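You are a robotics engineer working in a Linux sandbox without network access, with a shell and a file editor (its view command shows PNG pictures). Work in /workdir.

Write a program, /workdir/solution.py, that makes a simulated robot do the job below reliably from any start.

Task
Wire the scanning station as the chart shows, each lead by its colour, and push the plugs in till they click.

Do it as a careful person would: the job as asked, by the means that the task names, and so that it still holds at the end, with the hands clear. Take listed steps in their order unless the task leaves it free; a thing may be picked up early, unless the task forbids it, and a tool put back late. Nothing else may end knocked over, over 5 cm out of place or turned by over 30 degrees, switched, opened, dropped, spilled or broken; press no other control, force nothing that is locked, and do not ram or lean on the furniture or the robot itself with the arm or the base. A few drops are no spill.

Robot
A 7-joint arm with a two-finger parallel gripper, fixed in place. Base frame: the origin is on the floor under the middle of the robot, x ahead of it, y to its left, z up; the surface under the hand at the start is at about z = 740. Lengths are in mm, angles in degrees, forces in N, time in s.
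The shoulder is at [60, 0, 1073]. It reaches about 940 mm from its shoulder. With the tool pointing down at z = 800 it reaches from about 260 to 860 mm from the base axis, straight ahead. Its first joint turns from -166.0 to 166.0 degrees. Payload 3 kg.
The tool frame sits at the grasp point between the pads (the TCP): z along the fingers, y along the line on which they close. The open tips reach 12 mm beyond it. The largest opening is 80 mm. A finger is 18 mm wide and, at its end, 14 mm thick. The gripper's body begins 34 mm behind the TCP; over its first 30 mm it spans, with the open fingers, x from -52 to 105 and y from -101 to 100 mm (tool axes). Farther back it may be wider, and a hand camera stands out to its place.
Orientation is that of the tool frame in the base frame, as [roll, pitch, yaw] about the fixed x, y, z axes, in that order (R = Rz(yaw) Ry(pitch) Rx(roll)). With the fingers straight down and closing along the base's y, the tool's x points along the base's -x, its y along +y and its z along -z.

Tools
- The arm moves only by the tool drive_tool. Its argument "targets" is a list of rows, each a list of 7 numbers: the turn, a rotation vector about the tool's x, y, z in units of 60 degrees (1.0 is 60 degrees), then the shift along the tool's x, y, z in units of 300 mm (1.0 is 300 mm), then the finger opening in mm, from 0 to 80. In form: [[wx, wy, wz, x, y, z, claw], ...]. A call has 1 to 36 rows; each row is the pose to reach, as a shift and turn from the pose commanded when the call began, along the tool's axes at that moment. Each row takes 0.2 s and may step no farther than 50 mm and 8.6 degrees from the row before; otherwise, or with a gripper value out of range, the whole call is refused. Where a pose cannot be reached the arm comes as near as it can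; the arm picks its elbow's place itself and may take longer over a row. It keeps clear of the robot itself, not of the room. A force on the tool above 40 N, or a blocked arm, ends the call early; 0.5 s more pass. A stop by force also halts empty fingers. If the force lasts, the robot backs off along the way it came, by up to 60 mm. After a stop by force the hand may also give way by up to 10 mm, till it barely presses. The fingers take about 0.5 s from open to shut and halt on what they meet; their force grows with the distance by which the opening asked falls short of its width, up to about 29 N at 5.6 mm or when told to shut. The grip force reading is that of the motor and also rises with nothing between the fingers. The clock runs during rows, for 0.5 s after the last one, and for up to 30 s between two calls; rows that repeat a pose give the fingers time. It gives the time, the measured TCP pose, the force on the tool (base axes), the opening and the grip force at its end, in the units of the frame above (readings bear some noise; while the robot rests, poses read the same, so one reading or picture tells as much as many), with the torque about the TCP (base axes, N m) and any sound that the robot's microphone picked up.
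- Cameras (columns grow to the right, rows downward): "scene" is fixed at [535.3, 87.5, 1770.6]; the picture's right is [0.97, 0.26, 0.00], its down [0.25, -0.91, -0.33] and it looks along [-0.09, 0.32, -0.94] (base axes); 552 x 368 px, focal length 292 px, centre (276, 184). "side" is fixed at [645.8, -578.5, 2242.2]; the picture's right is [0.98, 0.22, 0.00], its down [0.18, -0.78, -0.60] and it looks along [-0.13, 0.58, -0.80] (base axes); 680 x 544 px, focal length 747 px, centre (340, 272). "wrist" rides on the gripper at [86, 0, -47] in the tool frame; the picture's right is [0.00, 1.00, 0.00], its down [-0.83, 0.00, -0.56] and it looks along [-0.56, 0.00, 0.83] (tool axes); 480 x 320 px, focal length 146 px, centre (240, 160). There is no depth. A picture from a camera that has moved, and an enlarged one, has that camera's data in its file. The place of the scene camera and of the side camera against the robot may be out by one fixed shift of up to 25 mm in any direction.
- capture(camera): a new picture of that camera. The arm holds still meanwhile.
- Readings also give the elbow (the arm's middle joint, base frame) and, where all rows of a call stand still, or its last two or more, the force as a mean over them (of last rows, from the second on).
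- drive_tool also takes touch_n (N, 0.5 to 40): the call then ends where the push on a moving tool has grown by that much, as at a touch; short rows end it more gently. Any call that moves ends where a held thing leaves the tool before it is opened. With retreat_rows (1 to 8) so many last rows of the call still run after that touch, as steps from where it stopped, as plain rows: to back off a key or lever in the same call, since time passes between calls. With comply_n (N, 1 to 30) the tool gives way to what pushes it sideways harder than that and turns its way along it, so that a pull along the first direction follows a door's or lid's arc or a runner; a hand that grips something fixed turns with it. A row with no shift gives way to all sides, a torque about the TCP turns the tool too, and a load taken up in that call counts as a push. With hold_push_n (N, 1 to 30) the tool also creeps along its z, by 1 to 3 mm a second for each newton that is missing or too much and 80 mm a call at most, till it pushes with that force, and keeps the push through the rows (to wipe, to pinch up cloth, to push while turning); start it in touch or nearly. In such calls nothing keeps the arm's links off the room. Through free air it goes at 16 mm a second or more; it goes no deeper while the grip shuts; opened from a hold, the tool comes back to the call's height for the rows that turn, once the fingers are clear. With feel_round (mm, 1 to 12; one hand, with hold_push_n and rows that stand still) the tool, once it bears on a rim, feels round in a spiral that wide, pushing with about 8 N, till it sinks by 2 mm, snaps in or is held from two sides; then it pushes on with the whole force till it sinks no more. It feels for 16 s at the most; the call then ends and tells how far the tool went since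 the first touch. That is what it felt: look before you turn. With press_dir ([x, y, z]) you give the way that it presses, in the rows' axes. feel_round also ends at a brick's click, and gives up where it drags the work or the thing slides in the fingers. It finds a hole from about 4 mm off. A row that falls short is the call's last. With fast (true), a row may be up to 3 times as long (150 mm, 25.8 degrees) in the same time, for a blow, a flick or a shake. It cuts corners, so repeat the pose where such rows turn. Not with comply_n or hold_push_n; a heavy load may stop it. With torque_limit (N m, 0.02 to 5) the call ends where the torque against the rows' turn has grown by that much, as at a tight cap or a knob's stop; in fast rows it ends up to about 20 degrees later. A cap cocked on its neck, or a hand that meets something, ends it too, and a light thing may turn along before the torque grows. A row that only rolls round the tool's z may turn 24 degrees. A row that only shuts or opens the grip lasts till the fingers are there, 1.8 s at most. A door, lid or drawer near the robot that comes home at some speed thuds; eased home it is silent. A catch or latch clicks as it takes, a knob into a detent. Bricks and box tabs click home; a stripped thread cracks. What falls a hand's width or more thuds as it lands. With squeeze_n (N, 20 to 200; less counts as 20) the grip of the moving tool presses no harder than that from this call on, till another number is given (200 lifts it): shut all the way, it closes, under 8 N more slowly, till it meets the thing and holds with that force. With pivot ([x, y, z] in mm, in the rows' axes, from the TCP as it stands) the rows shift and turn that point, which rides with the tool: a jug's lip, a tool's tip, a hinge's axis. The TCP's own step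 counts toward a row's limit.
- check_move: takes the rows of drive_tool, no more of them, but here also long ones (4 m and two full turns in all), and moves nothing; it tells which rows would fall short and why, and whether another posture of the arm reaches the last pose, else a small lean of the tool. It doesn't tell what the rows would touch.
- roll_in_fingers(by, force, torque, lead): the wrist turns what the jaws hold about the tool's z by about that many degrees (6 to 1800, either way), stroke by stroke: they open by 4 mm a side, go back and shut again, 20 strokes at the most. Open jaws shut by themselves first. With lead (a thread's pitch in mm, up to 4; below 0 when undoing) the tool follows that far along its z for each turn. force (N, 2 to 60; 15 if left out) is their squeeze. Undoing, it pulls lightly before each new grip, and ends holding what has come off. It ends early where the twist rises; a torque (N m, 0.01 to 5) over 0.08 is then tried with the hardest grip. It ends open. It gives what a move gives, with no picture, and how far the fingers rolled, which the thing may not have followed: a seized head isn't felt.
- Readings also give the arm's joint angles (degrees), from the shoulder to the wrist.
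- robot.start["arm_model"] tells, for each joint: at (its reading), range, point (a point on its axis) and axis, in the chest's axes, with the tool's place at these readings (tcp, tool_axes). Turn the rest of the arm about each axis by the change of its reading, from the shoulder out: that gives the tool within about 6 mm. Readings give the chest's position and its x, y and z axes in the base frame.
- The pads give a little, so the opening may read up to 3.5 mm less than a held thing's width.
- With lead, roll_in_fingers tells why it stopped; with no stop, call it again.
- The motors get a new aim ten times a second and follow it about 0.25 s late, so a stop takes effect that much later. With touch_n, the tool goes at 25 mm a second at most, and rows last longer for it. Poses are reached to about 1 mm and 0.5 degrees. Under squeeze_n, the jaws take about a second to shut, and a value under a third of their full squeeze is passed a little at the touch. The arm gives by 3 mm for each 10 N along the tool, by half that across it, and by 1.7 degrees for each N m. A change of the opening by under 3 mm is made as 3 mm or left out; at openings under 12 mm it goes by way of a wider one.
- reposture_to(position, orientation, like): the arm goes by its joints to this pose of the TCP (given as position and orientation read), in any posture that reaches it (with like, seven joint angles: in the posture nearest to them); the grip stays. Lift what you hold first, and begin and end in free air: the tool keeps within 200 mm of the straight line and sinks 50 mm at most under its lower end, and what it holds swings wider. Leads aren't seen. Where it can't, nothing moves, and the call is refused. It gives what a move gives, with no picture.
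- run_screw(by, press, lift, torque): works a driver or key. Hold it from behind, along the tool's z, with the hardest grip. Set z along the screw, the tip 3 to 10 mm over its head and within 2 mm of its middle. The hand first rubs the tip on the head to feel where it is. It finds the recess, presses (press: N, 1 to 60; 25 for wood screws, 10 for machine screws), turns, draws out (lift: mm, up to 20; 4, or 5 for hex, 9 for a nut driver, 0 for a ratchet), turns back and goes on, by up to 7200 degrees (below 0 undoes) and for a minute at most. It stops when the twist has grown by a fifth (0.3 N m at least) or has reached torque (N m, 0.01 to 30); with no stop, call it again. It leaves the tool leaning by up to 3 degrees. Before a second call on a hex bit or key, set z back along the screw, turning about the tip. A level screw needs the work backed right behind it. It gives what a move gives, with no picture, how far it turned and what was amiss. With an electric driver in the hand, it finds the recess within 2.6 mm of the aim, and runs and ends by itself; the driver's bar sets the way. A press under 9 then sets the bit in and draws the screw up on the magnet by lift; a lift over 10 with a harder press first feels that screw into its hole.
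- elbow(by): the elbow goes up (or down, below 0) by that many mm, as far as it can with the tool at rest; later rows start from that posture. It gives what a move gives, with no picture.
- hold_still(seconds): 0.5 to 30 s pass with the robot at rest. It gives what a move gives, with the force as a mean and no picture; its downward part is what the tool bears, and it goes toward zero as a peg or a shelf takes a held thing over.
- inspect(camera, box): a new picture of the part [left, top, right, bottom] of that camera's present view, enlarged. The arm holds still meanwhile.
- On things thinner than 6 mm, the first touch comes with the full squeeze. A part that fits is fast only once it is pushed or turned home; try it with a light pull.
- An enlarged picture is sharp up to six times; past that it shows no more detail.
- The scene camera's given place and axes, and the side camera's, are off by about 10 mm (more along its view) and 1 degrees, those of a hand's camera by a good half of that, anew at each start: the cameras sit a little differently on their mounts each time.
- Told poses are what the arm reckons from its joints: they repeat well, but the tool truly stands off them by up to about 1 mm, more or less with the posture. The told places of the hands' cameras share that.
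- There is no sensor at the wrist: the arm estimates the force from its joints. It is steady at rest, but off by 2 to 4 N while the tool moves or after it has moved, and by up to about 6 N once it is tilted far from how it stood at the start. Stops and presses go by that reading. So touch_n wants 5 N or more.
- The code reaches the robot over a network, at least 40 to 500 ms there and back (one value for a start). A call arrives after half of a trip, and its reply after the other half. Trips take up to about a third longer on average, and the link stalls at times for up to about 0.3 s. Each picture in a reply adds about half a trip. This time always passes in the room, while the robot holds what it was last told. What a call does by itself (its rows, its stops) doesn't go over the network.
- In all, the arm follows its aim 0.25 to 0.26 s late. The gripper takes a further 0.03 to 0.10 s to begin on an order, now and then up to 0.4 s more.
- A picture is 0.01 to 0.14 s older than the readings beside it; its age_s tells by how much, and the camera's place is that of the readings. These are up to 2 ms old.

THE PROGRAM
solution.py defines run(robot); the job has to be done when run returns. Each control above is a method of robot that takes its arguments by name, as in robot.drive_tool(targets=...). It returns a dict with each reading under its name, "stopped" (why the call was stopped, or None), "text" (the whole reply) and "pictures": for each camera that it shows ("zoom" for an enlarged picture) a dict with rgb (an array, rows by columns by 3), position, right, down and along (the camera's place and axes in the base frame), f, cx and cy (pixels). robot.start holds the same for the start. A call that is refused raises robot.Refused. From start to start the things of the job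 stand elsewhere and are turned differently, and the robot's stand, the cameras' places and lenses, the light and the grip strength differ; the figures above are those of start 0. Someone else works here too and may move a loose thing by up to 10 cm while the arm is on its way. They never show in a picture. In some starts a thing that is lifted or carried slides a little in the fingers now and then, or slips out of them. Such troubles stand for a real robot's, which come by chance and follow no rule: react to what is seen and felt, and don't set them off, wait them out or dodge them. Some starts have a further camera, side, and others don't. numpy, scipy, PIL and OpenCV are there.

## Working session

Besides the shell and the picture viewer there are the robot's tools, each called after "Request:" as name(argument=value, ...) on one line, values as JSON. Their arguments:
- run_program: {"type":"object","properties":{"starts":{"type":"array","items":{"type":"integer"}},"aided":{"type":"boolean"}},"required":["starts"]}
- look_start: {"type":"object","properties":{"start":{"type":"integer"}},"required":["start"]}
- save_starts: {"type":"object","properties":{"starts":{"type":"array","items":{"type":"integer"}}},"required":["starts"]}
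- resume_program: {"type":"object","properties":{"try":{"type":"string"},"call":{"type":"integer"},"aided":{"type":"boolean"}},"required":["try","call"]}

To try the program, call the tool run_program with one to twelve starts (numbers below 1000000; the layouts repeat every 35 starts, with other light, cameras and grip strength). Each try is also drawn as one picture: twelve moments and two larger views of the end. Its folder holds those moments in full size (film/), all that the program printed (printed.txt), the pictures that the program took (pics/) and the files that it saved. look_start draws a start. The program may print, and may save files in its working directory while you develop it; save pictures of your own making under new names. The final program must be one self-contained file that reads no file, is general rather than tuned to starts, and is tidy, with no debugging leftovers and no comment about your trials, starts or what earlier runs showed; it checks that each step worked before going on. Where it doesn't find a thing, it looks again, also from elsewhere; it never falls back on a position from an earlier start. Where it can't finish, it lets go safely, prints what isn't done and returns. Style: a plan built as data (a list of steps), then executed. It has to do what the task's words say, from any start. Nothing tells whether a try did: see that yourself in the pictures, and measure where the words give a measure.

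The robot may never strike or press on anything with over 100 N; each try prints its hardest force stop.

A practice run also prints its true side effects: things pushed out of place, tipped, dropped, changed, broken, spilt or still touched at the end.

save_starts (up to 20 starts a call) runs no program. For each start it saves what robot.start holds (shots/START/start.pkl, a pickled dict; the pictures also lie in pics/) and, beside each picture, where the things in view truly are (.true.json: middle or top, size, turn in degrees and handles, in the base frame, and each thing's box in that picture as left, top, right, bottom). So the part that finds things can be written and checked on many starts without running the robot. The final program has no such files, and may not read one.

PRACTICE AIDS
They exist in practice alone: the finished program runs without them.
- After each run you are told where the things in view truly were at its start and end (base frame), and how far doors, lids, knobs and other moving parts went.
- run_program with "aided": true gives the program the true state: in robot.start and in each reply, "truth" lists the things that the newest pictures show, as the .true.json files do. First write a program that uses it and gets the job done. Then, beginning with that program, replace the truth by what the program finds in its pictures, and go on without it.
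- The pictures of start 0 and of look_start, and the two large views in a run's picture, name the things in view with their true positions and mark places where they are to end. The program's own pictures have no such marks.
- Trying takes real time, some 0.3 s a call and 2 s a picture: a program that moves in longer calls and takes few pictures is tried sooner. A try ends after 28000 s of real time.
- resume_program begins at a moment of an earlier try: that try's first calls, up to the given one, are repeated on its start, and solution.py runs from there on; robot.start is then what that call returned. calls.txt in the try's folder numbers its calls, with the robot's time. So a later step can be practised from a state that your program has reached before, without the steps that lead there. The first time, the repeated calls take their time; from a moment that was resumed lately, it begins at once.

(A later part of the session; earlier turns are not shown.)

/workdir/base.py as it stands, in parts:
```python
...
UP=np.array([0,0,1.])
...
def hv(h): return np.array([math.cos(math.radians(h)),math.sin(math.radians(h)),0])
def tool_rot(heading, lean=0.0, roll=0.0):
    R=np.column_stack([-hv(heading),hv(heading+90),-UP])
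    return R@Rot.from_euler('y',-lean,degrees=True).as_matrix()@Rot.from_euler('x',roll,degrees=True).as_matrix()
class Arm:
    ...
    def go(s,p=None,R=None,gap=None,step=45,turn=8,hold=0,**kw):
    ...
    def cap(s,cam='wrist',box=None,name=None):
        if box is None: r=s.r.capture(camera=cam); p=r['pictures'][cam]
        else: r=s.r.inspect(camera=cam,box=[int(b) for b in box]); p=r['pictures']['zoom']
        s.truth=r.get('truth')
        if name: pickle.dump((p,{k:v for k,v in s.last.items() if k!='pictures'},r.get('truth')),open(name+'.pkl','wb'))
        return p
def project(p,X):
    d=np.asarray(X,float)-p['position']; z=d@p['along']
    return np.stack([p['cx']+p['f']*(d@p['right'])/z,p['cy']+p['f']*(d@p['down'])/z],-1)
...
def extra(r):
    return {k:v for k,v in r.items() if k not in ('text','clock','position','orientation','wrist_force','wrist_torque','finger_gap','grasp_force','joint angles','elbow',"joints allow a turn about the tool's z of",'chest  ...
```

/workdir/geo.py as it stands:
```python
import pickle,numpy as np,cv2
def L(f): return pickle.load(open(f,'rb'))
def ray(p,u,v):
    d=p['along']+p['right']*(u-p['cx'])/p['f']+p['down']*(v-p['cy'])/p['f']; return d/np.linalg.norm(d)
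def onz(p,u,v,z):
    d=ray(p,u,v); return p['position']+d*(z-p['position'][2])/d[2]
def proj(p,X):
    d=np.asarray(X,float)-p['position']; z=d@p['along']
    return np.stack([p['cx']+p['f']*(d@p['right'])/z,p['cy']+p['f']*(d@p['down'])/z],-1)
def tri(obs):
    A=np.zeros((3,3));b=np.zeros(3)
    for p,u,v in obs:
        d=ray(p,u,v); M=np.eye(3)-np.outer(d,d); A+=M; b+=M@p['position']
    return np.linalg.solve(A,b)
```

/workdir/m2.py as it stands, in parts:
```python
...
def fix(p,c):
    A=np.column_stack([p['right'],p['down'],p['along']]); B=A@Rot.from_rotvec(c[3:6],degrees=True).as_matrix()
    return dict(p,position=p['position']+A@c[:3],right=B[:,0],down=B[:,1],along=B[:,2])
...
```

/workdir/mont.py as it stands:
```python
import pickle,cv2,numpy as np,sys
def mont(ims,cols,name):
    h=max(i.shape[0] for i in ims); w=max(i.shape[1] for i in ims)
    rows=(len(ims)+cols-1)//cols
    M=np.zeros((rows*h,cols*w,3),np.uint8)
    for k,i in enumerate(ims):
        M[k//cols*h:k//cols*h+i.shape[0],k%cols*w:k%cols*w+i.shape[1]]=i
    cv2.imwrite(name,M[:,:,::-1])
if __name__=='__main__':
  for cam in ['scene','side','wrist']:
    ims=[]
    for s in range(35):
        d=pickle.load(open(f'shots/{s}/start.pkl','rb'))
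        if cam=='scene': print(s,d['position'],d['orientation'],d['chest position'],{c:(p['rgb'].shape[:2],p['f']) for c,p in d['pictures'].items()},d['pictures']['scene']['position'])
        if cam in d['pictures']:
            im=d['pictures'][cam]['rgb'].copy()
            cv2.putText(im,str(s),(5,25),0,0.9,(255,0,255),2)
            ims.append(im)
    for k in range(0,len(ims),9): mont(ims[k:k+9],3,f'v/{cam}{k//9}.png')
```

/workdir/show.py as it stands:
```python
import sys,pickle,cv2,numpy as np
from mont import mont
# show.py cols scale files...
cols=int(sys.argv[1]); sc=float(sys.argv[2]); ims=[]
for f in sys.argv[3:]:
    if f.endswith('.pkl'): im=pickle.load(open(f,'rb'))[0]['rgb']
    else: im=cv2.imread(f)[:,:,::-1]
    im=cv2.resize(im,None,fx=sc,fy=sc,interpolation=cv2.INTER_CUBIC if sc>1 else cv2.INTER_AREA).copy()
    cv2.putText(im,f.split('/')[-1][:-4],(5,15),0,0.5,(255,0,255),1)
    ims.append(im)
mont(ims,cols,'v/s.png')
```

Request:
run_program(starts=[0,2,8], aided=true)

```text
start 0: the program ran to its end; ended at 292 s after 225 calls; force stops 1, the hardest at 40 N; side effects: none; picture: runs/009_start0/film.png
truly, at the start (base frame, mm): red lead middle [152.0, 448.0, 743.0]; red plug middle [224.0, 546.0, 746.0], turned -54.0 degrees; red plug middle [266.0, 488.0, 746.0], turned -54.0 degrees; black lead middle [602.0, 50.0, 743.0]; black plug middle [623.0, 169.0, 746.0], turned -28.0 degrees; black plug middle [687.0, 135.0, 746.0], turned -28.0 degrees; green lead middle [275.0, 380.0, 743.0]; green plug middle [331.0, 488.0, 746.0], turned -44.0 degrees; green plug middle [382.0, 438.0, 746.0], turned -45.0 degrees; yellow lead middle [399.0, 257.0, 743.0]; yellow plug middle [448.0, 370.0, 747.0], turned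 -41.0 degrees; yellow plug middle [503.0, 323.0, 747.0], turned -41.0 degrees; blue lead middle [41.0, 538.0, 742.0]; blue plug middle [131.0, 621.0, 747.0], turned -65.0 degrees; blue plug middle [162.0, 556.0, 747.0], turned -65.0 degrees
truly, at the end (base frame, mm): red lead middle [550.0, 338.0, 771.0]; red plug middle [478.0, 362.0, 750.0], turned -12.0 degrees; red plug middle [428.0, 405.0, 757.0], turned -14.0 degrees; black lead middle [416.0, 388.0, 757.0]; black plug middle [384.0, 483.0, 746.0], turned 7.0 degrees; black plug middle [429.0, 502.0, 782.0], turned -40.0 degrees; green lead middle [432.0, 349.0, 751.0]; green plug middle [380.0, 413.0, 749.0], turned -146.0 degrees; green plug middle [440.0, 487.0, 746.0], turned -171.0 degrees; yellow lead middle [501.0, 272.0, 747.0]; yellow plug middle [503.0, 431.0, 782.0], turned -44.0 degrees; yellow plug middle [689.0, 222.0, 747.0], turned -91.0 degrees; blue lead middle [498.0, 265.0, 758.0]; blue plug middle [527.0, 388.0, 753.0], turned -33.0 degrees; blue plug middle [619.0, 315.0, 782.0], turned -46.0 degrees
 16.2 754.7 push [-6.5 -1.1  1.5] [-2.5 -0.  -0.1] None stopped in row 8: the force on the tool changed by as much as was asked; the commanded pose now lies on the row's line, as far along as the tool got
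green->0 at s=111 d=91 z=746.0 hd=-7 tilt=90 ft=[740.0, 752.0] grip 16.2 753.6 push [-13.2  -0.1  -0.7] [-4.4 -0.9  0.1] None stopped in row 6: the force on the tool changed by as much as was asked; the commanded pose now lies on the row's line, as far along as the tool got
yellow->6 at s=-56 d=95 z=747.0 hd=4 tilt=90 ft=[740.0, 754.0] grip 15.5 753.1 push [ 2.4  0.  -1.2] [-3.5 -0.9 -1. ] snap stopped in row 15: the force on the tool changed by as much as was asked; the commanded pose now lies on the row's line, as far along as the tool got
yellow->9 at s=-128 d=89 z=747.0 hd=4 tilt=90 ft=[740.0, 754.0] grip 15.5 753.5 push [-13.8   0.2  -0.7] [-0.6  1.7 -0.8] None stopped in row 7: the force on the tool changed by as much as was asked; the commanded pose now lies on the row's line, as far along as the tool got
black->3 at s=-322 d=113 z=746.0 hd=17 tilt=90 ft=[740.0, 753.0] grip 12.2 756.1 push [-14.    0.3  -0.9] [-1.  -0.3  0.9] None stopped in row 6: the force on the tool changed by as much as was asked; the commanded pose now lies on the row's line, as far along as the tool got
black->4 at s=-136 d=193 z=746.0 hd=-84 tilt=90 ft=[740.0, 753.0] grip 12.2 756.6 push [ 1.7 -0.3 -1.5] [-1.9 -0.4  0.1] snap stopped in row 13: the force on the tool changed by as much as was asked; the commanded pose now lies on the row's line, as far along as the tool got
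blue->8 at s=277 d=167 z=747.0 hd=-20 tilt=90 ft=[740.0, 754.0] grip 15.5 756.4 STOP stopped in row 2: the force on the tool passed its limit at 40 N (the readings are from after the stop); the commanded pose is now the measured one [-1.0, 0.0, 0.7] STOP stopped in row 3: the force on the tool changed by as much as was asked; the commanded pose now lies on the row's line, as far along as the tool got [0.2, 4.4, 0.9] STOP stopped in row 2: the force on the tool changed by as much as was asked; the commanded pose now lies on the row's line, as far along as the tool got [0.1, 8.9, -2.5] push [ 2.  -1.7 -0.5] [-18.2   3.4   5. ] snap None
blue->7 at s=125 d=161 z=747.0 hd=96 tilt=90 ft=[740.0, 754.0] grip 15.5 753.6 push [-13.7  -2.4  -0.5] [-2.7 -0.6  0.5] None stopped in row 9: the force on the tool changed by as much as was asked; the commanded pose now lies on the row's line, as far along as the tool got

start 2: the program ran to its end; ended at 324 s after 227 calls; force stops 1, the hardest at 45 N; side effects: none; picture: runs/009_start2/film.png
truly, at the start (base frame, mm): red lead middle [197.0, 402.0, 741.0]; red plug middle [249.0, 511.0, 747.0], turned -43.0 degrees; red plug middle [300.0, 463.0, 747.0], turned -42.0 degrees; black lead middle [522.0, 266.0, 743.0]; black plug middle [592.0, 364.0, 746.0], turned -53.0 degrees; black plug middle [635.0, 306.0, 746.0], turned -53.0 degrees; green lead middle [250.0, 483.0, 743.0]; green plug middle [353.0, 548.0, 746.0], turned -75.0 degrees; green plug middle [371.0, 478.0, 746.0], turned -73.0 degrees; yellow lead middle [347.0, 407.0, 744.0]; yellow plug middle [463.0, 483.0, 747.0], turned -76.0 degrees; yellow plug middle [480.0, 413.0, 747.0], turned -76.0 degrees; blue lead middle [53.0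, 748.0, 743.0]; blue plug middle [150.0, 822.0, 747.0], turned -70.0 degrees; blue plug middle [175.0, 754.0, 747.0], turned -70.0 degrees
truly, at the end (base frame, mm): red lead middle [226.0, 616.0, 759.0]; red plug middle [275.0, 727.0, 782.0], turned -45.0 degrees; red plug middle [337.0, 665.0, 782.0], turned -46.0 degrees; black lead middle [321.0, 522.0, 762.0]; black plug middle [375.0, 627.0, 782.0], turned -45.0 degrees; black plug middle [428.0, 574.0, 783.0], turned -46.0 degrees; green lead middle [292.0, 558.0, 757.0]; green plug middle [217.0, 760.0, 749.0], turned 5.0 degrees; green plug middle [464.0, 537.0, 782.0], turned -47.0 degrees; yellow lead middle [489.0, 247.0, 743.0]; yellow plug middle [468.0, 396.0, 747.0], turned -29.0 degrees; yellow plug middle [664.0, 286.0, 747.0], turned -74.0 degrees; blue lead middle [53.0, 748.0, 743.0]; blue plug middle [150.0, 822.0, 747.0], turned -70.0 degrees; blue plug middle [178.0, 747.0, 747.0], turned -74.0 degrees
3.7 781.5 783.9 784.  784.1 784.  784.  784.5]
red->1 at s=132 d=189 z=747.0 hd=2 tilt=88 ft=[740.0, 754.0] grip 12.4 753.9 push [-0.9 -2.  -1.9] [-2.8 -2.7 -0.4] snap stopped in row 12: the force on the tool changed by as much as was asked; the commanded pose now lies on the row's line, as far along as the tool got
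red->2 at s=70 d=171 z=746.0 hd=-66 tilt=90 ft=[740.0, 753.0] grip 12.2 752.7 push [-0.9 -1.3 -1.5] [-7.8 -1.5  0.2] snap stopped in row 12: the force on the tool changed by as much as was asked; the commanded pose now lies on the row's line, as far along as the tool got
green->5 at s=22 d=125 z=746.0 hd=-29 tilt=90 ft=[740.0, 752.0] grip 16.2 756.7 push [ 0.5 -1.1 -1.4] [-5.1 -2.2  0.1] snap stopped in row 12: the force on the tool changed by as much as was asked; the commanded pose now lies on the row's line, as far along as the tool got
green->0 at s=85 d=89 z=746.0 hd=-30 tilt=90 ft=[740.0, 752.0] grip 16.2 753.1 push [-15.2   1.2  -1.3] [-5.6 -1.4  0.7] None stopped in row 5: the force on the tool changed by as much as was asked; the commanded pose now lies on the row's line, as far along as the tool got
yellow->6 at s=-42 d=58 z=747.0 hd=-6 tilt=90 ft=[740.0, 754.0] grip 15.1 755.3 push [-12.7  -0.5   1.8] [ 0.3  0.  -0.7] None stopped in row 7: the force on the tool changed by as much as was asked; the commanded pose now lies on the row's line, as far along as the tool got
yellow->9 at s=-102 d=93 z=747.0 hd=-20 tilt=90 ft=[740.0, 754.0] grip 15.4 753.8 push [-11.4  -0.6   0.6] [-5.2 -0.6 -0.1] None stopped in row 8: the force on the tool changed by as much as was asked; the commanded pose now lies on the row's line, as far along as the tool got
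black->3 at s=-214 d=48 z=746.0 hd=-8 tilt=90 ft=[740.0, 753.0] grip 12.2 758.4 push [-3.  -0.8  0.4] [-7.5 -2.9  1.5] snap stopped in row 11: the force on the tool changed by as much as was asked; the commanded pose now lies on the row's line, as far along as the tool got
black->4 at s=-156 d=159 z=747.0 hd=-78 tilt=88 ft=[740.0, 755.0] grip 12.4 753.0 push [-1.5 -1.3 -1.5] [-6.8 -2.2  0.5] snap stopped in row 11: the force on the tool changed by as much as was asked; the commanded pose now lies on the row's line, as far along as the tool got
blue->8 at s=357 d=71 z=747.0 hd=-25 tilt=90 ft=[740.0, 754.0] grip 0.0 766.6 push [ 8.6 -0.2  0.7] [-16.8   0.8   2.6] None None
blue->7 at s=423 d=41 z=747.0 hd=-25 tilt=90 ft=[740.0, 754.0] grip 0.0 813.2 push [13.9 -1.5 -2.9] [-1.7  0.7 -1. ] None None

start 8: the program ran to its end; ended at 300 s after 225 calls; force stops 1, the hardest at 40 N; side effects: none; picture: runs/009_start8/film.png
truly, at the start (base frame, mm): red lead middle [221.0, 495.0, 748.0]; red plug middle [286.0, 597.0, 746.0], turned -50.0 degrees; red plug middle [333.0, 542.0, 746.0], turned -50.0 degrees; black lead middle [546.0, 80.0, 743.0]; black plug middle [616.0, 179.0, 746.0], turned -53.0 degrees; black plug middle [659.0, 121.0, 746.0], turned -53.0 degrees; green lead middle [336.0, 344.0, 743.0]; green plug middle [439.0, 407.0, 746.0], turned -76.0 degrees; green plug middle [457.0, 337.0, 746.0], turned -76.0 degrees; yellow lead middle [426.0, 163.0, 742.0]; yellow plug middle [494.0, 266.0, 747.0], turned -50.0 degrees; yellow plug middle [540.0, 211.0, 747.0], turned -51.0 degrees; blue lead middle [137.0, 399.0, 741.0]; blue plug middle [179.0, 514.0, 747.0], turned -37.0 degrees; blue plug middle [236.0, 470.0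, 747.0], turned -37.0 degrees
truly, at the end (base frame, mm): red lead middle [509.0, 391.0, 778.0]; red plug middle [609.0, 319.0, 750.0], turned 61.0 degrees; red plug middle [362.0, 488.0, 757.0], turned -19.0 degrees; black lead middle [401.0, 394.0, 759.0]; black plug middle [411.0, 520.0, 782.0], turned -42.0 degrees; black plug middle [464.0, 468.0, 782.0], turned -45.0 degrees; green lead middle [534.0, 270.0, 751.0]; green plug middle [409.0, 362.0, 746.0], turned 31.0 degrees; green plug middle [473.0, 329.0, 746.0], turned -116.0 degrees; yellow lead middle [536.0, 300.0, 747.0]; yellow plug middle [551.0, 390.0, 751.0], turned -141.0 degrees; yellow plug middle [459.0, 424.0, 747.0], turned -172.0 degrees; blue lead middle [518.0, 232.0, 747.0]; blue plug middle [564.0, 350.0, 753.0], turned -40.0 degrees; blue plug middle [646.0, 269.0, 748.0], turned -57.0 degrees
 as far along as the tool got
red->2 at s=195 d=57 z=746.0 hd=-4 tilt=90 ft=[740.0, 753.0] grip 12.2 753.8 push [-0.3 -1.2  0.3] [-3.4 -1.7  2.3] snap stopped in row 12: the force on the tool changed by as much as was asked; the commanded pose now lies on the row's line, as far along as the tool got
green->5 at s=-38 d=114 z=746.0 hd=-31 tilt=90 ft=[740.0, 752.0] grip 16.2 752.5 push [-7.6  1.6 -0.3] [-2.   0.1  0.3] None stopped in row 7: the force on the tool changed by as much as was asked; the commanded pose now lies on the row's line, as far along as the tool got
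green->0 at s=25 d=77 z=746.0 hd=-31 tilt=90 ft=[740.0, 752.0] grip 16.3 755.8 push [-4.8 -0.9 -1.9] [-0.9  0.4 -0.9] snap stopped in row 10: the force on the tool changed by as much as was asked; the commanded pose now lies on the row's line, as far along as the tool got
yellow->6 at s=-114 d=138 z=747.0 hd=-5 tilt=90 ft=[740.0, 754.0] grip 15.4 752.7 push [-14.6   0.4  -0.8] [-0.3 -1.  -0.3] None stopped in row 7: the force on the tool changed by as much as was asked; the commanded pose now lies on the row's line, as far along as the tool got
yellow->9 at s=-185 d=142 z=747.0 hd=-18 tilt=90 ft=[740.0, 754.0] grip 15.4 752.6 push [-7.8 -0.3 -0.4] [-1.1  0.4  0.6] None stopped in row 10: the force on the tool changed by as much as was asked; the commanded pose now lies on the row's line, as far along as the tool got
black->3 at s=-262 d=113 z=746.0 hd=-8 tilt=90 ft=[740.0, 753.0] grip 12.2 754.2 push [ 2.7 -1.5 -2.9] [-1.7 -0.6  1.3] snap stopped in row 14: the force on the tool changed by as much as was asked; the commanded pose now lies on the row's line, as far along as the tool got
black->4 at s=-212 d=171 z=746.0 hd=-93 tilt=90 ft=[740.0, 753.0] grip 12.4 753.1 push [-1.1 -1.4 -1.1] [-2.  -2.2  0.9] snap stopped in row 12: the force on the tool changed by as much as was asked; the commanded pose now lies on the row's line, as far along as the tool got
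blue->8 at s=213 d=177 z=747.0 hd=7 tilt=90 ft=[740.0, 754.0] grip 16.3 759.9 push [ 3.3  0.1 -0.6] [-4.4  0.4  1. ] None stopped in row 15: the force on the tool changed by as much as was asked; the commanded pose now lies on the row's line, as far along as the tool got
blue->7 at s=38 d=213 z=747.0 hd=93 tilt=90 ft=[740.0, 754.0] grip 15.4 752.2 push [-12.9  -0.   -0.1] [-1.1 -0.6  0.7] None stopped in row 7: the force on the tool changed by as much as was asked; the commanded pose now lies on the row's line, as far along as the tool got
```

```bash
cd /workdir; for s in 0 2 8; do sed 's/stopped in row.*got//' runs/009_start$s/printed.txt | cut -c1-220 | head -14; done
```

```text
row 44.3644875306534 6.6 [484. 482. 782.] 44.5
rej 0 4 0.85
rej 0 4 0.83
rej 0 5 0.83
rej 0 4 0.81
rej 0 5 0.83
rej 0 6 0.85
rej 0 4 0.81
rej 0 5 0.83
rej 0 6 0.84
rej 0 9 0.63
rej 0 2 0.83
rej 1 9 0.62
cal [ 2.3  -1.98  3.34  0.44 -0.05  0.05] rms 0.12 h 44.85 [475.9 476.9 782.7]
row 49.19429105352839 6.5 [474. 556. 782.] 44.3
rej 0 9 0.66
rej 1 9 0.67
cal [ 1.66  1.8  -1.28  0.36 -0.64  0.17] rms 0.17 h 44.63 [475.9 550.  784. ]
s [ 336.9  270.   181.6  126.8   52.2    0.   -52.  -104.1 -216.2 -339.2]
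d [ 3.1 -1.7 -0.8  2.2 -0.2  0.   0.2  0.6  0.8  1. ]
z [779.1 783.9 783.7 781.5 783.9 784.  784.1 784.  784.  784.5]
red->1 at s=132 d=189 z=747.0 hd=2 tilt=88 ft=[740.0, 754.0] grip 12.4 753.9 push [-0.9 -2.  -1.9] [-2.8 -2.7 -0.4] snap 
red->2 at s=70 d=171 z=746.0 hd=-66 tilt=90 ft=[740.0, 753.0] grip 12.2 752.7 push [-0.9 -1.3 -1.5] [-7.8 -1.5  0.2] snap 
green->5 at s=22 d=125 z=746.0 hd=-29 tilt=90 ft=[740.0, 752.0] grip 16.2 756.7 push [ 0.5 -1.1 -1.4] [-5.1 -2.2  0.1] snap 
green->0 at s=85 d=89 z=746.0 hd=-30 tilt=90 ft=[740.0, 752.0] grip 16.2 753.1 push [-15.2   1.2  -1.3] [-5.6 -1.4  0.7] None 
yellow->6 at s=-42 d=58 z=747.0 hd=-6 tilt=90 ft=[740.0, 754.0] grip 15.1 755.3 push [-12.7  -0.5   1.8] [ 0.3  0.  -0.7] None 
yellow->9 at s=-102 d=93 z=747.0 hd=-20 tilt=90 ft=[740.0, 754.0] grip 15.4 753.8 push [-11.4  -0.6   0.6] [-5.2 -0.6 -0.1] None 
black->3 at s=-214 d=48 z=746.0 hd=-8 tilt=90 ft=[740.0, 753.0] grip 12.2 758.4 push [-3.  -0.8  0.4] [-7.5 -2.9  1.5] snap 
row 41.63891184426497 7.0 [506. 441. 782.] 44.5
rej 0 9 0.65
rej 1 9 0.63
cal [-2.19  3.97  9.05  0.02  0.13 -0.56] rms 0.11 h 44.81 [511.3 444.  782.6]
s [ 333.6  269.1  180.9  127.2   52.     0.   -51.9 -103.9 -215.7 -336.6]
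d [-2.3 -0.3  0.5 -3.2 -0.2  0.   0.3  0.6  1.  -3.8]
z [783.1 781.5 781.4 784.9 782.6 782.6 782.5 782.5 782.3 787.1]
red->1 at s=267 d=52 z=746.0 hd=-5 tilt=90 ft=[740.0, 753.0] grip 12.2 758.0 push [-9.3  0.8 -0.4] [-1.1 -0.8  0.7] None 
red->2 at s=195 d=57 z=746.0 hd=-4 tilt=90 ft=[740.0, 753.0] grip 12.2 753.8 push [-0.3 -1.2  0.3] [-3.4 -1.7  2.3] snap 
green->5 at s=-38 d=114 z=746.0 hd=-31 tilt=90 ft=[740.0, 752.0] grip 16.2 752.5 push [-7.6  1.6 -0.3] [-2.   0.1  0.3] None 
green->0 at s=25 d=77 z=746.0 hd=-31 tilt=90 ft=[740.0, 752.0] grip 16.3 755.8 push [-4.8 -0.9 -1.9] [-0.9  0.4 -0.9] snap 
yellow->6 at s=-114 d=138 z=747.0 hd=-5 tilt=90 ft=[740.0, 754.0] grip 15.4 752.7 push [-14.6   0.4  -0.8] [-0.3 -1.  -0.3] None 
yellow->9 at s=-185 d=142 z=747.0 hd=-18 tilt=90 ft=[740.0, 754.0] grip 15.4 752.6 push [-7.8 -0.3 -0.4] [-1.1  0.4  0.6] None 
black->3 at s=-262 d=113 z=746.0 hd=-8 tilt=90 ft=[740.0, 753.0] grip 12.2 754.2 push [ 2.7 -1.5 -2.9] [-1.7 -0.6  1.3] snap 
```

View /workdir/runs/009_start0/film.png

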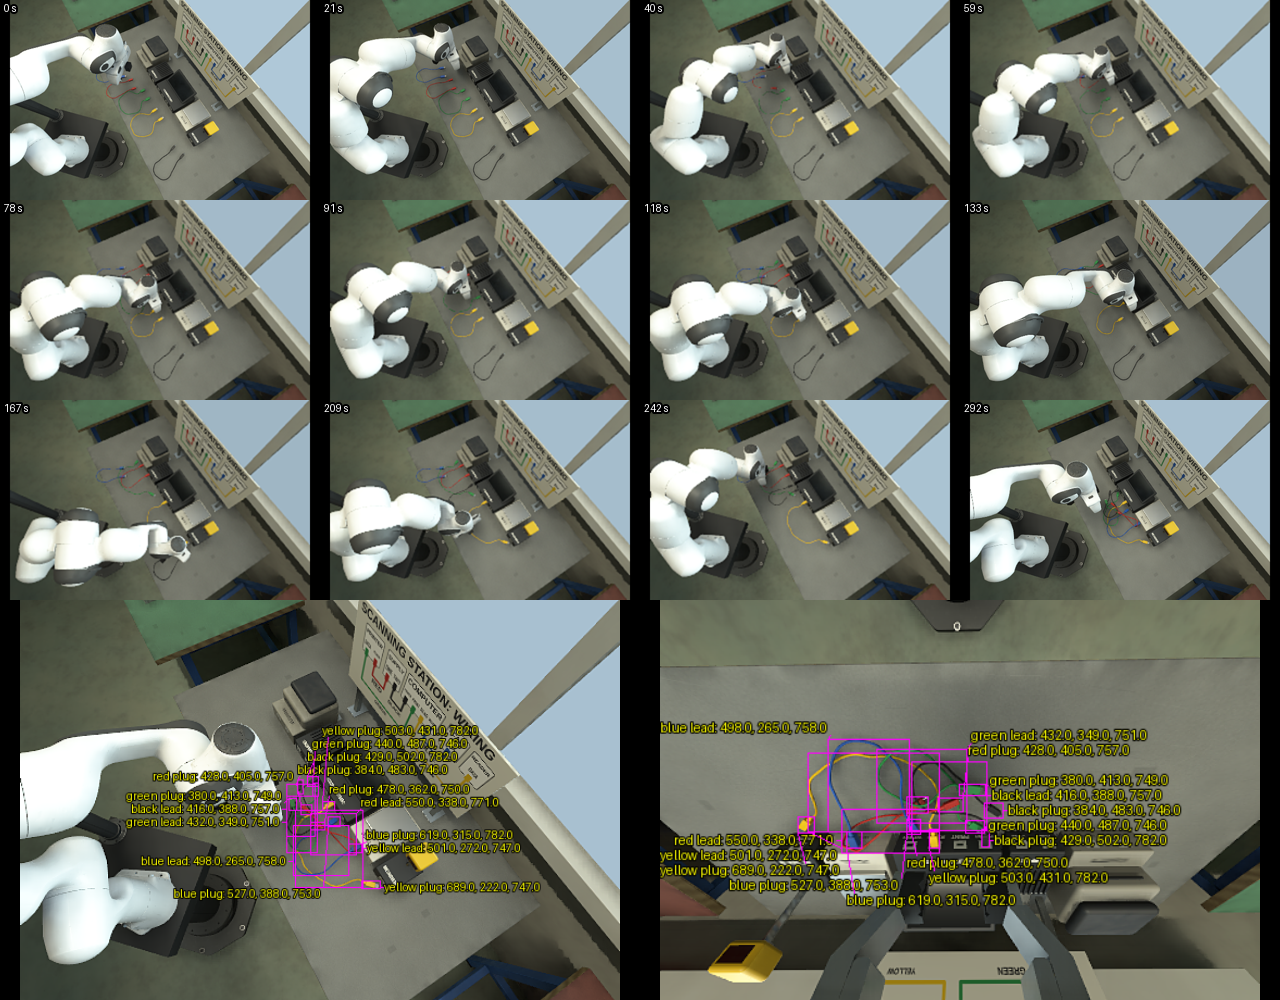

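```bash
cd /workdir; sed 's/stopped in row.*got//' runs/009_start0/printed.txt | cut -c1-220 | tail -13|head -7; python3 show.py 5 0.8 runs/009_start0/p{1,2,3,4,5,6,7,8,9,10}_i.pkl runs/009_start2/p{4,5,6}_i.pkl runs/009_start8/p{5,10}_i.pkl runs/009_start0/cal{5,6,8}.pkl runs/009_start0/p{1,9}_near.pkl
```

```text
s [ 336.5  269.1  181.1  126.1   52.1    0.   -52.  -104.  -216.1 -340.6]
d [ 4.9 -0.9 -0.5  5.8 -0.1  0.   0.2  0.4  0.5  4.4]
z [777.1 782.8 783.  777.6 782.7 782.7 782.8 782.8 782.6 779.5]
red->1 at s=227 d=130 z=746.0 hd=-9 tilt=90 ft=[740.0, 753.0] grip 12.4 753.1 push [ 1.5  0.1 -0.7] [-2.  -0.9 -0.2] snap 
red->2 at s=154 d=137 z=746.0 hd=-35 tilt=90 ft=[740.0, 753.0] grip 12.2 756.7 push [ 1.8 -0.  -1.8] [-2.1 -0.4 -1.1] snap 
green->5 at s=39 d=94 z=746.0 hd=0 tilt=90 ft=[740.0, 752.0] grip 16.2 754.7 push [-6.5 -1.1  1.5] [-2.5 -0.  -0.1] None 
green->0 at s=111 d=91 z=746.0 hd=-7 tilt=90 ft=[740.0, 752.0] grip 16.2 753.6 push [-13.2  -0.1  -0.7] [-4.4 -0.9  0.1] None 
```

View /workdir/v/s.png

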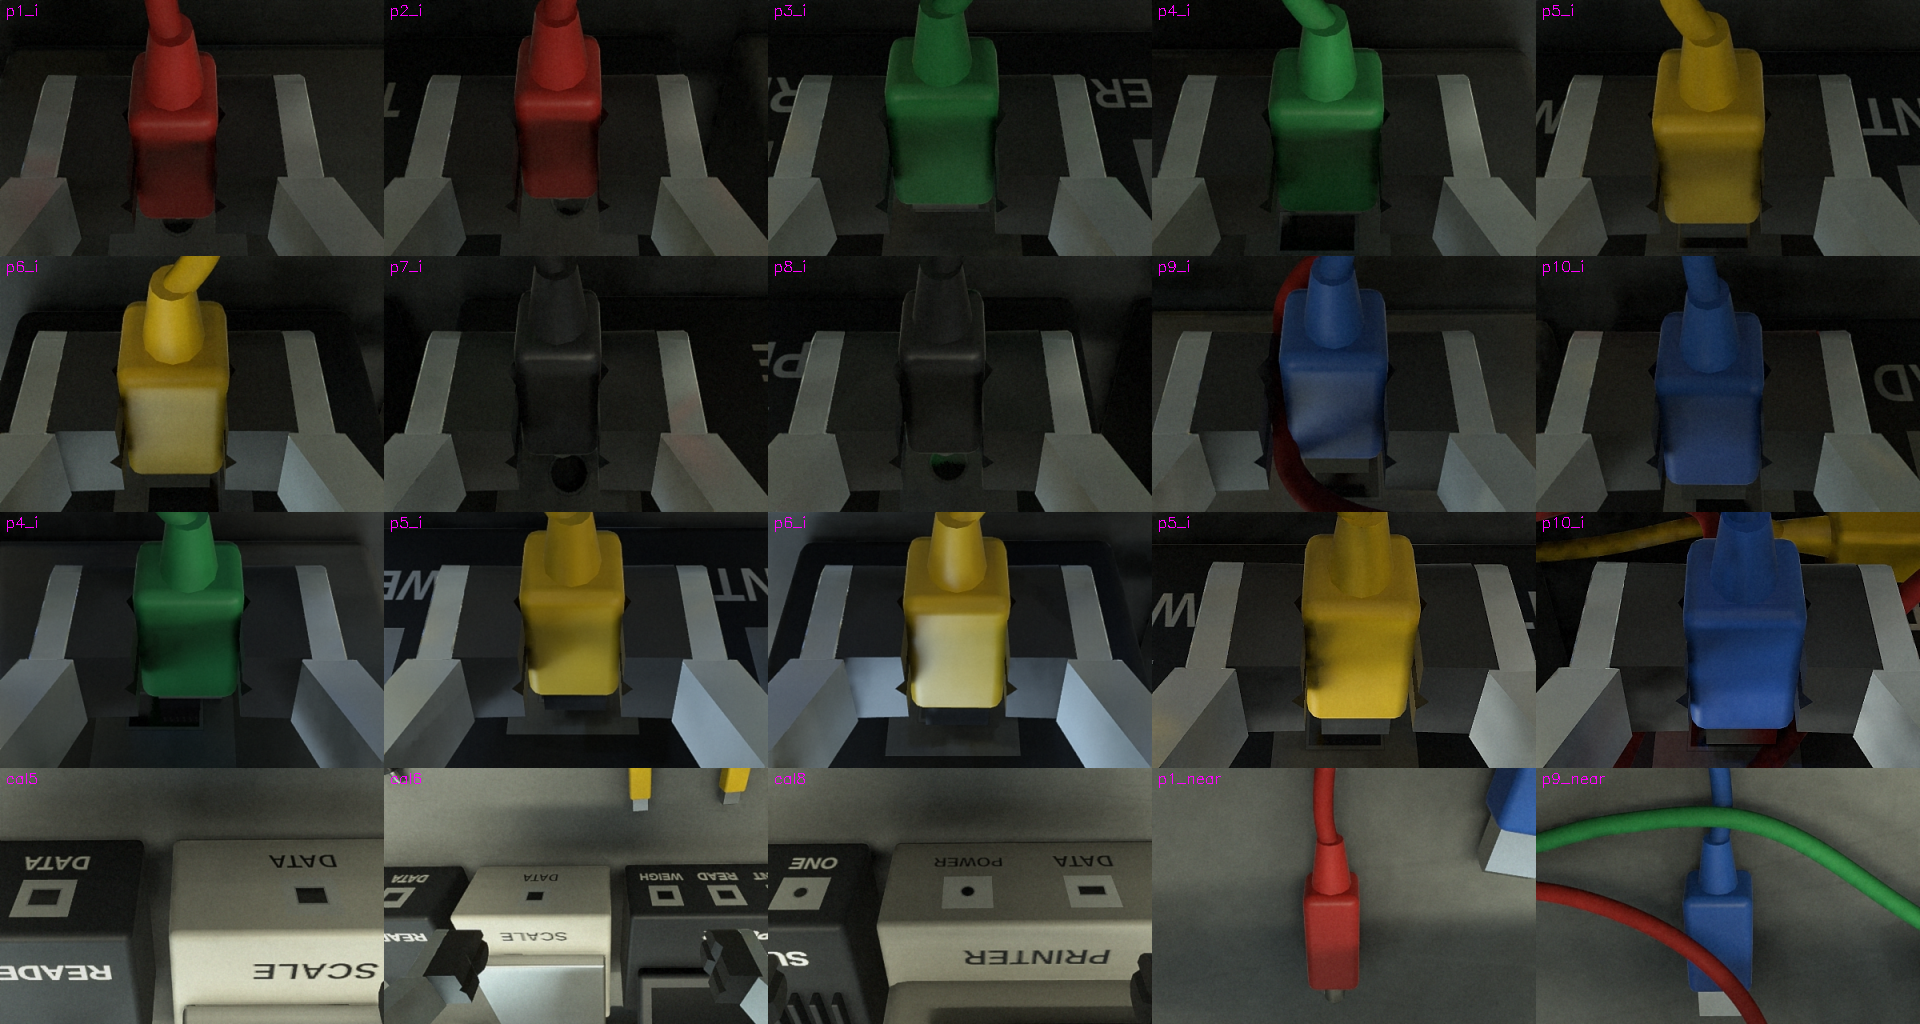

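```bash
cd /workdir; cat > e1.py <<'E'
def run(robot):
    a=Arm(robot); f=hv(45); l=hv(135); R=tool_rot(45); o=np.array([476,477.2,0])
    W=lambda s,d,z:o+l*s-f*d+UP*z
    for k,s in enumerate([380,0,-380]):
        a.go(W(s,260,1000),tool_rot(45,-30)); a.cap(name=f't{k}')
    for k,(s,hd,d) in enumerate([(-400,90,120),(-400,60,150),(-150,45,130),(150,45,130),(430,0,120),(430,-20,100)]):
        a.go(W(s,d,900),tool_rot(hd)); a.go(W(s,d,830),tool_rot(hd,10)); a.cap(name=f'u{k}')
    a.go(W(200,200,900),R)
    for k,hd in enumerate([10,100]):
        a.go(W(-100,200,900),tool_rot(hd),gap=30)
        uv=project(robot.start['pictures']['side'],a.p+UP*50)
        a.cap('side',box=[uv[0]-75,uv[1]-60,uv[0]+75,uv[1]+60],name=f'v{k}')
    a.go(W(-230,200,800),R)
    for s,d in [(-230,200),(-230,60),(0,40),(300,40)]:
        a.go(W(s,d,800)); a.go(W(s,d,765))
        for tn in (6,10):
            r=a.go(W(s,d,745),touch_n=tn); print(s,d,tn,r['position'][2],r['wrist_force'],r['stopped'])
            a.go(W(s,d,765))
        for z in (754,753,752,751,750,749):
            r=a.go(W(s,d,z),hold=2); print((z,r['position'][2],r['mean force'][2]),end=' ')
        print()
        a.go(W(s,d,800))
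    def chk(P,Rr):
        d=a.cR.T@(P-a.cp); w=Rot.from_matrix(a.cR.T@Rr).as_rotvec(degrees=True)
        r=robot.check_move(targets=[[*map(float,w/60),*map(float,d/300),30.]]); print(r['text'],extra(r))
    chk(np.array([858,230,790.]),R); chk(np.array([858,230,790.]),tool_rot(45,15)); chk(np.array([150,822,755.]),tool_rot(20))
E
cat base.py e1.py > solution.py
```

```text
(no output)
```

Request:
run_program(starts=[0], aided=true)

```text
start 0: the program crashed; ended at 78 s after 63 calls; force stops 3, the hardest at 40 N; side effects: none; picture: runs/010_start0/film.png
truly, at the start (base frame, mm): red lead middle [152.0, 448.0, 743.0]; red plug middle [224.0, 546.0, 746.0], turned -54.0 degrees; red plug middle [266.0, 488.0, 746.0], turned -54.0 degrees; black lead middle [602.0, 50.0, 743.0]; black plug middle [623.0, 169.0, 746.0], turned -28.0 degrees; black plug middle [687.0, 135.0, 746.0], turned -28.0 degrees; green lead middle [275.0, 380.0, 743.0]; green plug middle [331.0, 488.0, 746.0], turned -44.0 degrees; green plug middle [382.0, 438.0, 746.0], turned -45.0 degrees; yellow lead middle [399.0, 257.0, 743.0]; yellow plug middle [448.0, 370.0, 747.0], turned -41.0 degrees; yellow plug middle [503.0, 323.0, 747.0], turned -41.0 degrees; blue lead middle [41.0, 538.0, 742.0]; blue plug middle [131.0, 621.0, 747.0], turned -65.0 degrees; blue plug middle [162.0, 556.0, 747.0], turned -65.0 degrees
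truly, at the end (base frame, mm): red lead middle [152.0, 448.0, 743.0]; red plug middle [224.0, 546.0, 746.0], turned -54.0 degrees; red plug middle [266.0, 488.0, 746.0], turned -54.0 degrees; black lead middle [602.0, 50.0, 743.0]; black plug middle [623.0, 169.0, 746.0], turned -28.0 degrees; black plug middle [687.0, 135.0, 746.0], turned -28.0 degrees; green lead middle [275.0, 380.0, 743.0]; green plug middle [331.0, 488.0, 746.0], turned -44.0 degrees; green plug middle [382.0, 438.0, 746.0], turned -45.0 degrees; yellow lead middle [399.0, 257.0, 743.0]; yellow plug middle [448.0, 370.0, 747.0], turned -41.0 degrees; yellow plug middle [503.0, 323.0, 747.0], turned -41.0 degrees; blue lead middle [41.0, 538.0, 742.0]; blue plug middle [131.0, 621.0, 747.0], turned -65.0 degrees; blue plug middle [162.0, 556.0, 747.0], turned -65.0 degrees
-230 200 6 752.4 [-1.8, 0.8, 1.1] stopped in row 1: the force on the tool changed by as much as was asked; the commanded pose now lies on the row's line, as far along as the tool got
-230 200 10 752.5 [0.3, -0.9, 0.9] stopped in row 1: the force on the tool passed its limit at 40 N (the readings are from after the stop); the commanded pose is now the measured one
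(754, 754.0, 0.81) (753, 753.1, 1.54) (752, 752.6, 2.37) (751, 752.6, 3.71) (750, 752.6, 6.39) (749, 752.6, 9.15) 
-230 60 6 752.6 [0.2, -1.1, 2.3] stopped in row 1: the force on the tool passed its limit at 40 N (the readings are from after the stop); the commanded pose is now the measured one
-230 60 10 752.6 [0.4, -0.1, -0.4] stopped in row 1: the force on the tool changed by as much as was asked; the commanded pose now lies on the row's line, as far along as the tool got
(754, 753.7, 1.17) (753, 752.7, 1.46) (752, 752.6, 3.77) (751, 752.6, 6.83) (750, 752.6, 9.06) (749, 752.6, 11.13) 
0 40 6 759.1 [-0.3, -0.3, 0.5] stopped in row 1: the force on the tool changed by as much as was asked; the commanded pose now lies on the row's line, as far along as the tool got
0 40 10 759.1 [0.8, -0.4, 0.7] stopped in row 1: the force on the tool changed by as much as was asked; the commanded pose now lies on the row's line, as far along as the tool got
Traceback (most recent call last):
  File "solution.py", line 68, in run
    r=a.go(W(s,d,z),hold=2); print((z,r['position'][2],r['mean force'][2]),end=' ')
                                                       ~^^^^^^^^^^^^^^
KeyError: 'mean force'
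```

```bash
cd /workdir; python3 show.py 4 1 runs/010_start0/t?.pkl runs/010_start0/u?.pkl; cp v/s.png v/s1.png;  python3 show.py 2 1 runs/010_start0/v?.pkl
```

```text
(no output)
```

View /workdir/v/s1.png

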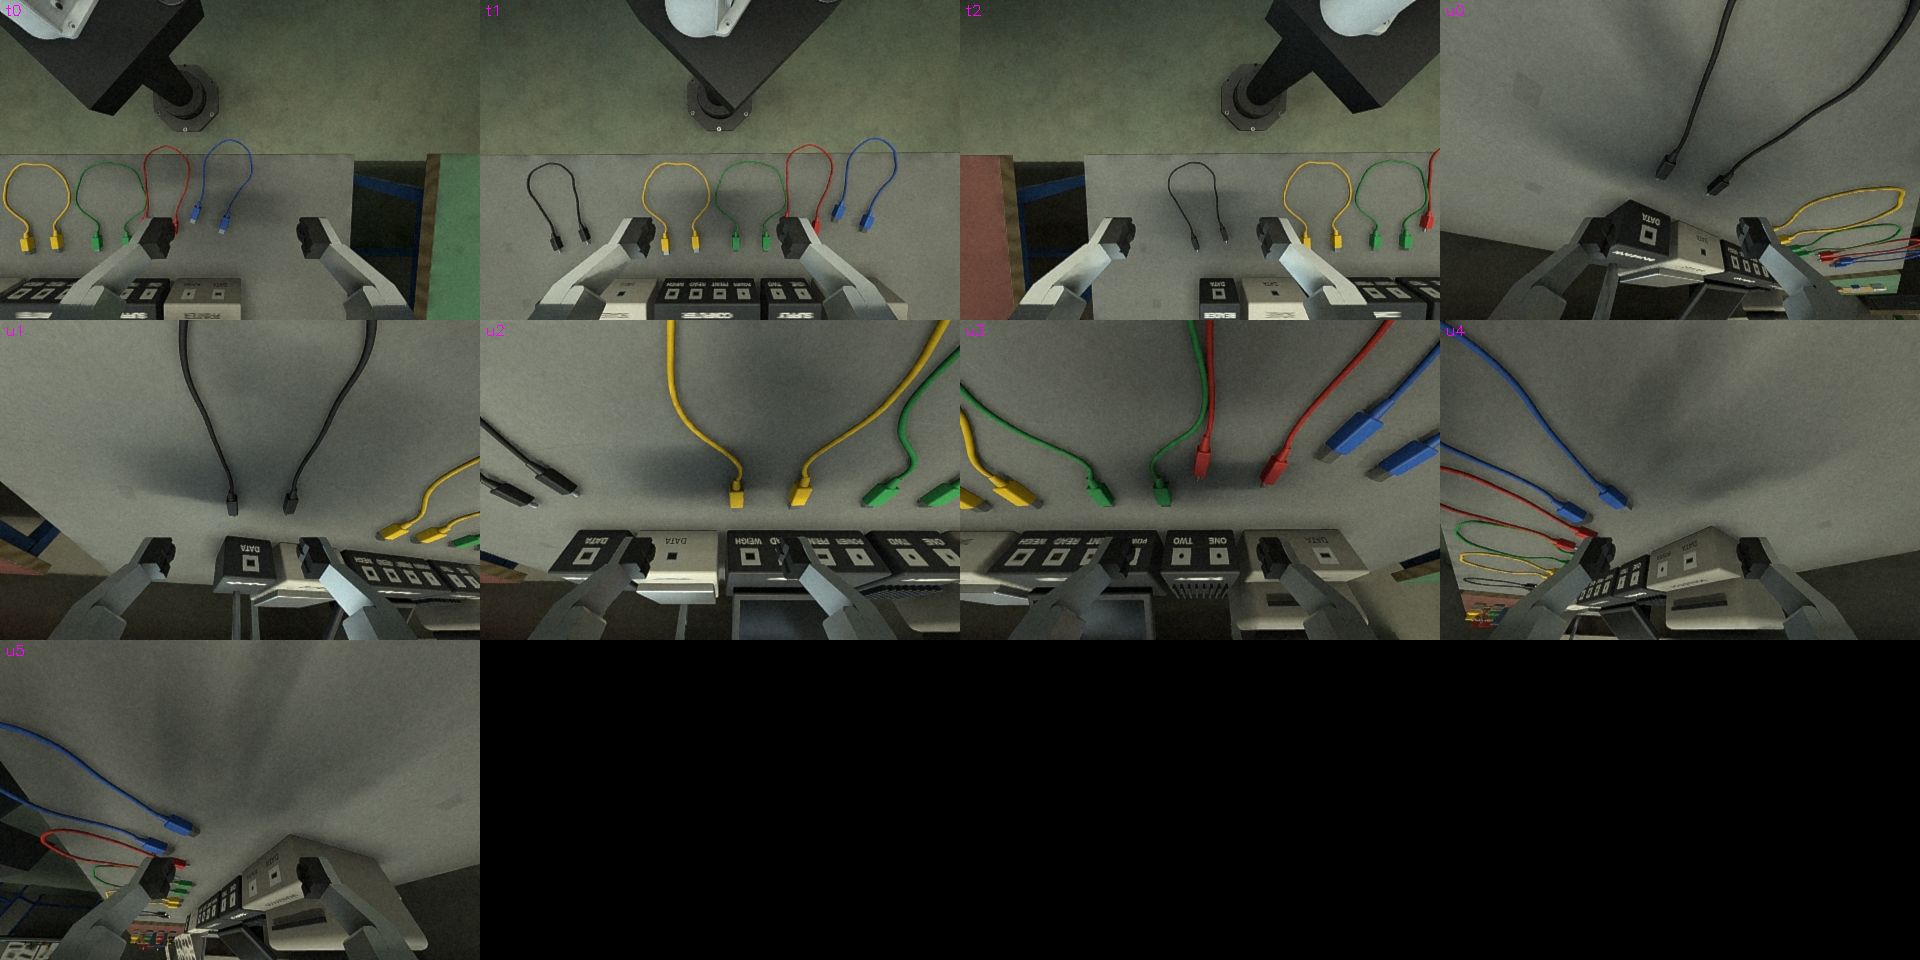

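View /workdir/v/s.png

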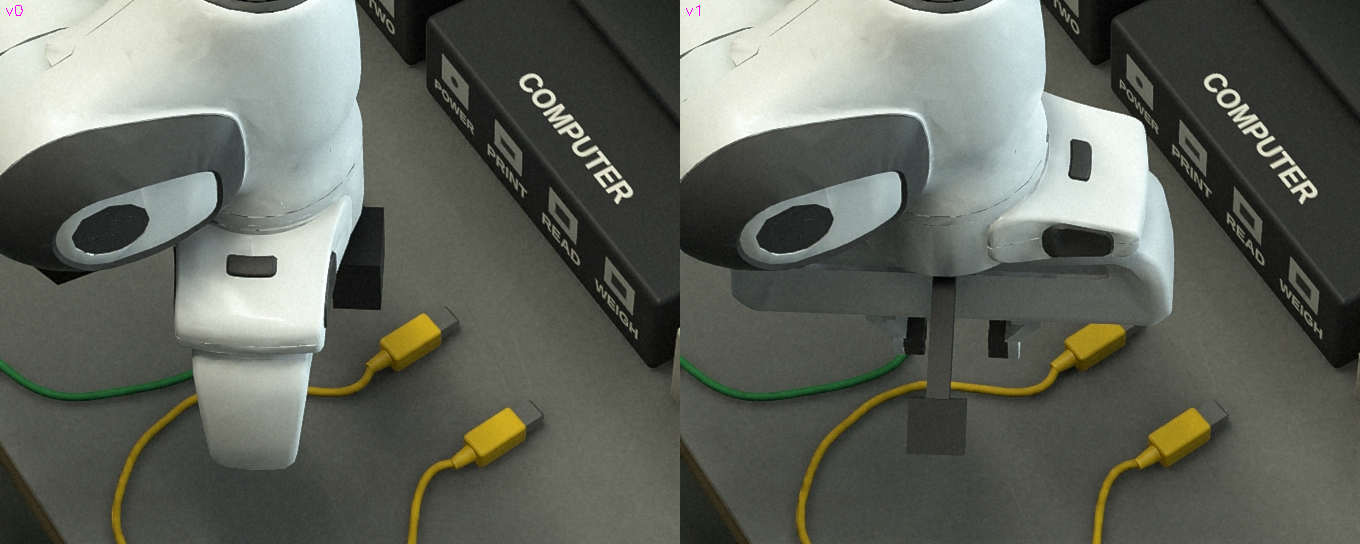

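```bash
cd /workdir; cat > m3.py <<'E'
from geo import *
from m2 import fix
c=np.array([2.97,-1.7,3.5,.5,-.08,.08]); f=np.array([1,1,0])/2**.5; l=np.array([-1,1,0])/2**.5; o=np.array([476,477.2,0])
sd=lambda P:np.round([(P-o)@l,-(P-o)@f,P[2]],1)
t=[fix(L(f'runs/010_start0/t{k}.pkl')[0],c) for k in range(3)]
print('edge',sd(onz(t[0],353,156,740)),sd(onz(t[2],1085-960,154,740)),sd(onz(t[1],240,154,740)))
# ortho of t1
def ortho(p,z,s0,s1,d0,d1,res):
    S,D=np.meshgrid(np.arange(s1,s0,-res),np.arange(d0,d1,res)); P=o+S[...,None]*l-D[...,None]*f+np.array([0,0,z])
    uv=(proj(p,P)-.5).astype(np.float32); return cv2.remap(p['rgb'],uv[...,0],uv[...,1],cv2.INTER_CUBIC)
im=ortho(t[1],742,-450,450,0,400,.5); cv2.imwrite('v/o.png',im[:,:,::-1])
# faces
ims=[]
for fn,s0,s1 in [('runs/009_start0/cal8.pkl',150,400),('runs/009_start0/cal2.pkl',-150,100),('runs/009_start0/cal5.pkl',-400,-150)]:
    p=fix(L(fn)[0],c); S,Z=np.meshgrid(np.arange(s1,s0,-.42),np.arange(830,735,-.42)); P=o+S[...,None]*l+Z[...,None]*np.array([0,0,1])
    uv=(proj(p,P)-.5).astype(np.float32); im=cv2.remap(p['rgb'],uv[...,0],uv[...,1],cv2.INTER_CUBIC)
    im=np.clip(im*1.8,0,255).astype(np.uint8)
    for z in range(740,830,10): cv2.line(im,(0,int((830-z)/.42)),(30,int((830-z)/.42)),(255,0,0)); cv2.putText(im,str(z),(32,int((830-z)/.42)+3),0,.3,(255,0,0))
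    for s in range(s0,s1,10): cv2.line(im,(int((s1-s)/.42),0),(int((s1-s)/.42),15 if s%50==0 else 5),(255,0,0))
    ims.append(im)
a=np.hstack(ims); b=cv2.imread('v/o.png')[:,:,::-1]; M=np.zeros((a.shape[0]+b.shape[0],1800,3),np.uint8); M[:a.shape[0],:a.shape[1]]=a; M[a.shape[0]:]=b
cv2.imwrite('v/s.png',M[:,:,::-1])
E
python3 m3.py
```

```text
edge [645.7 300.2 740. ] [-646.8  306.3  740. ] [  2.5 304.1 740. ]
```

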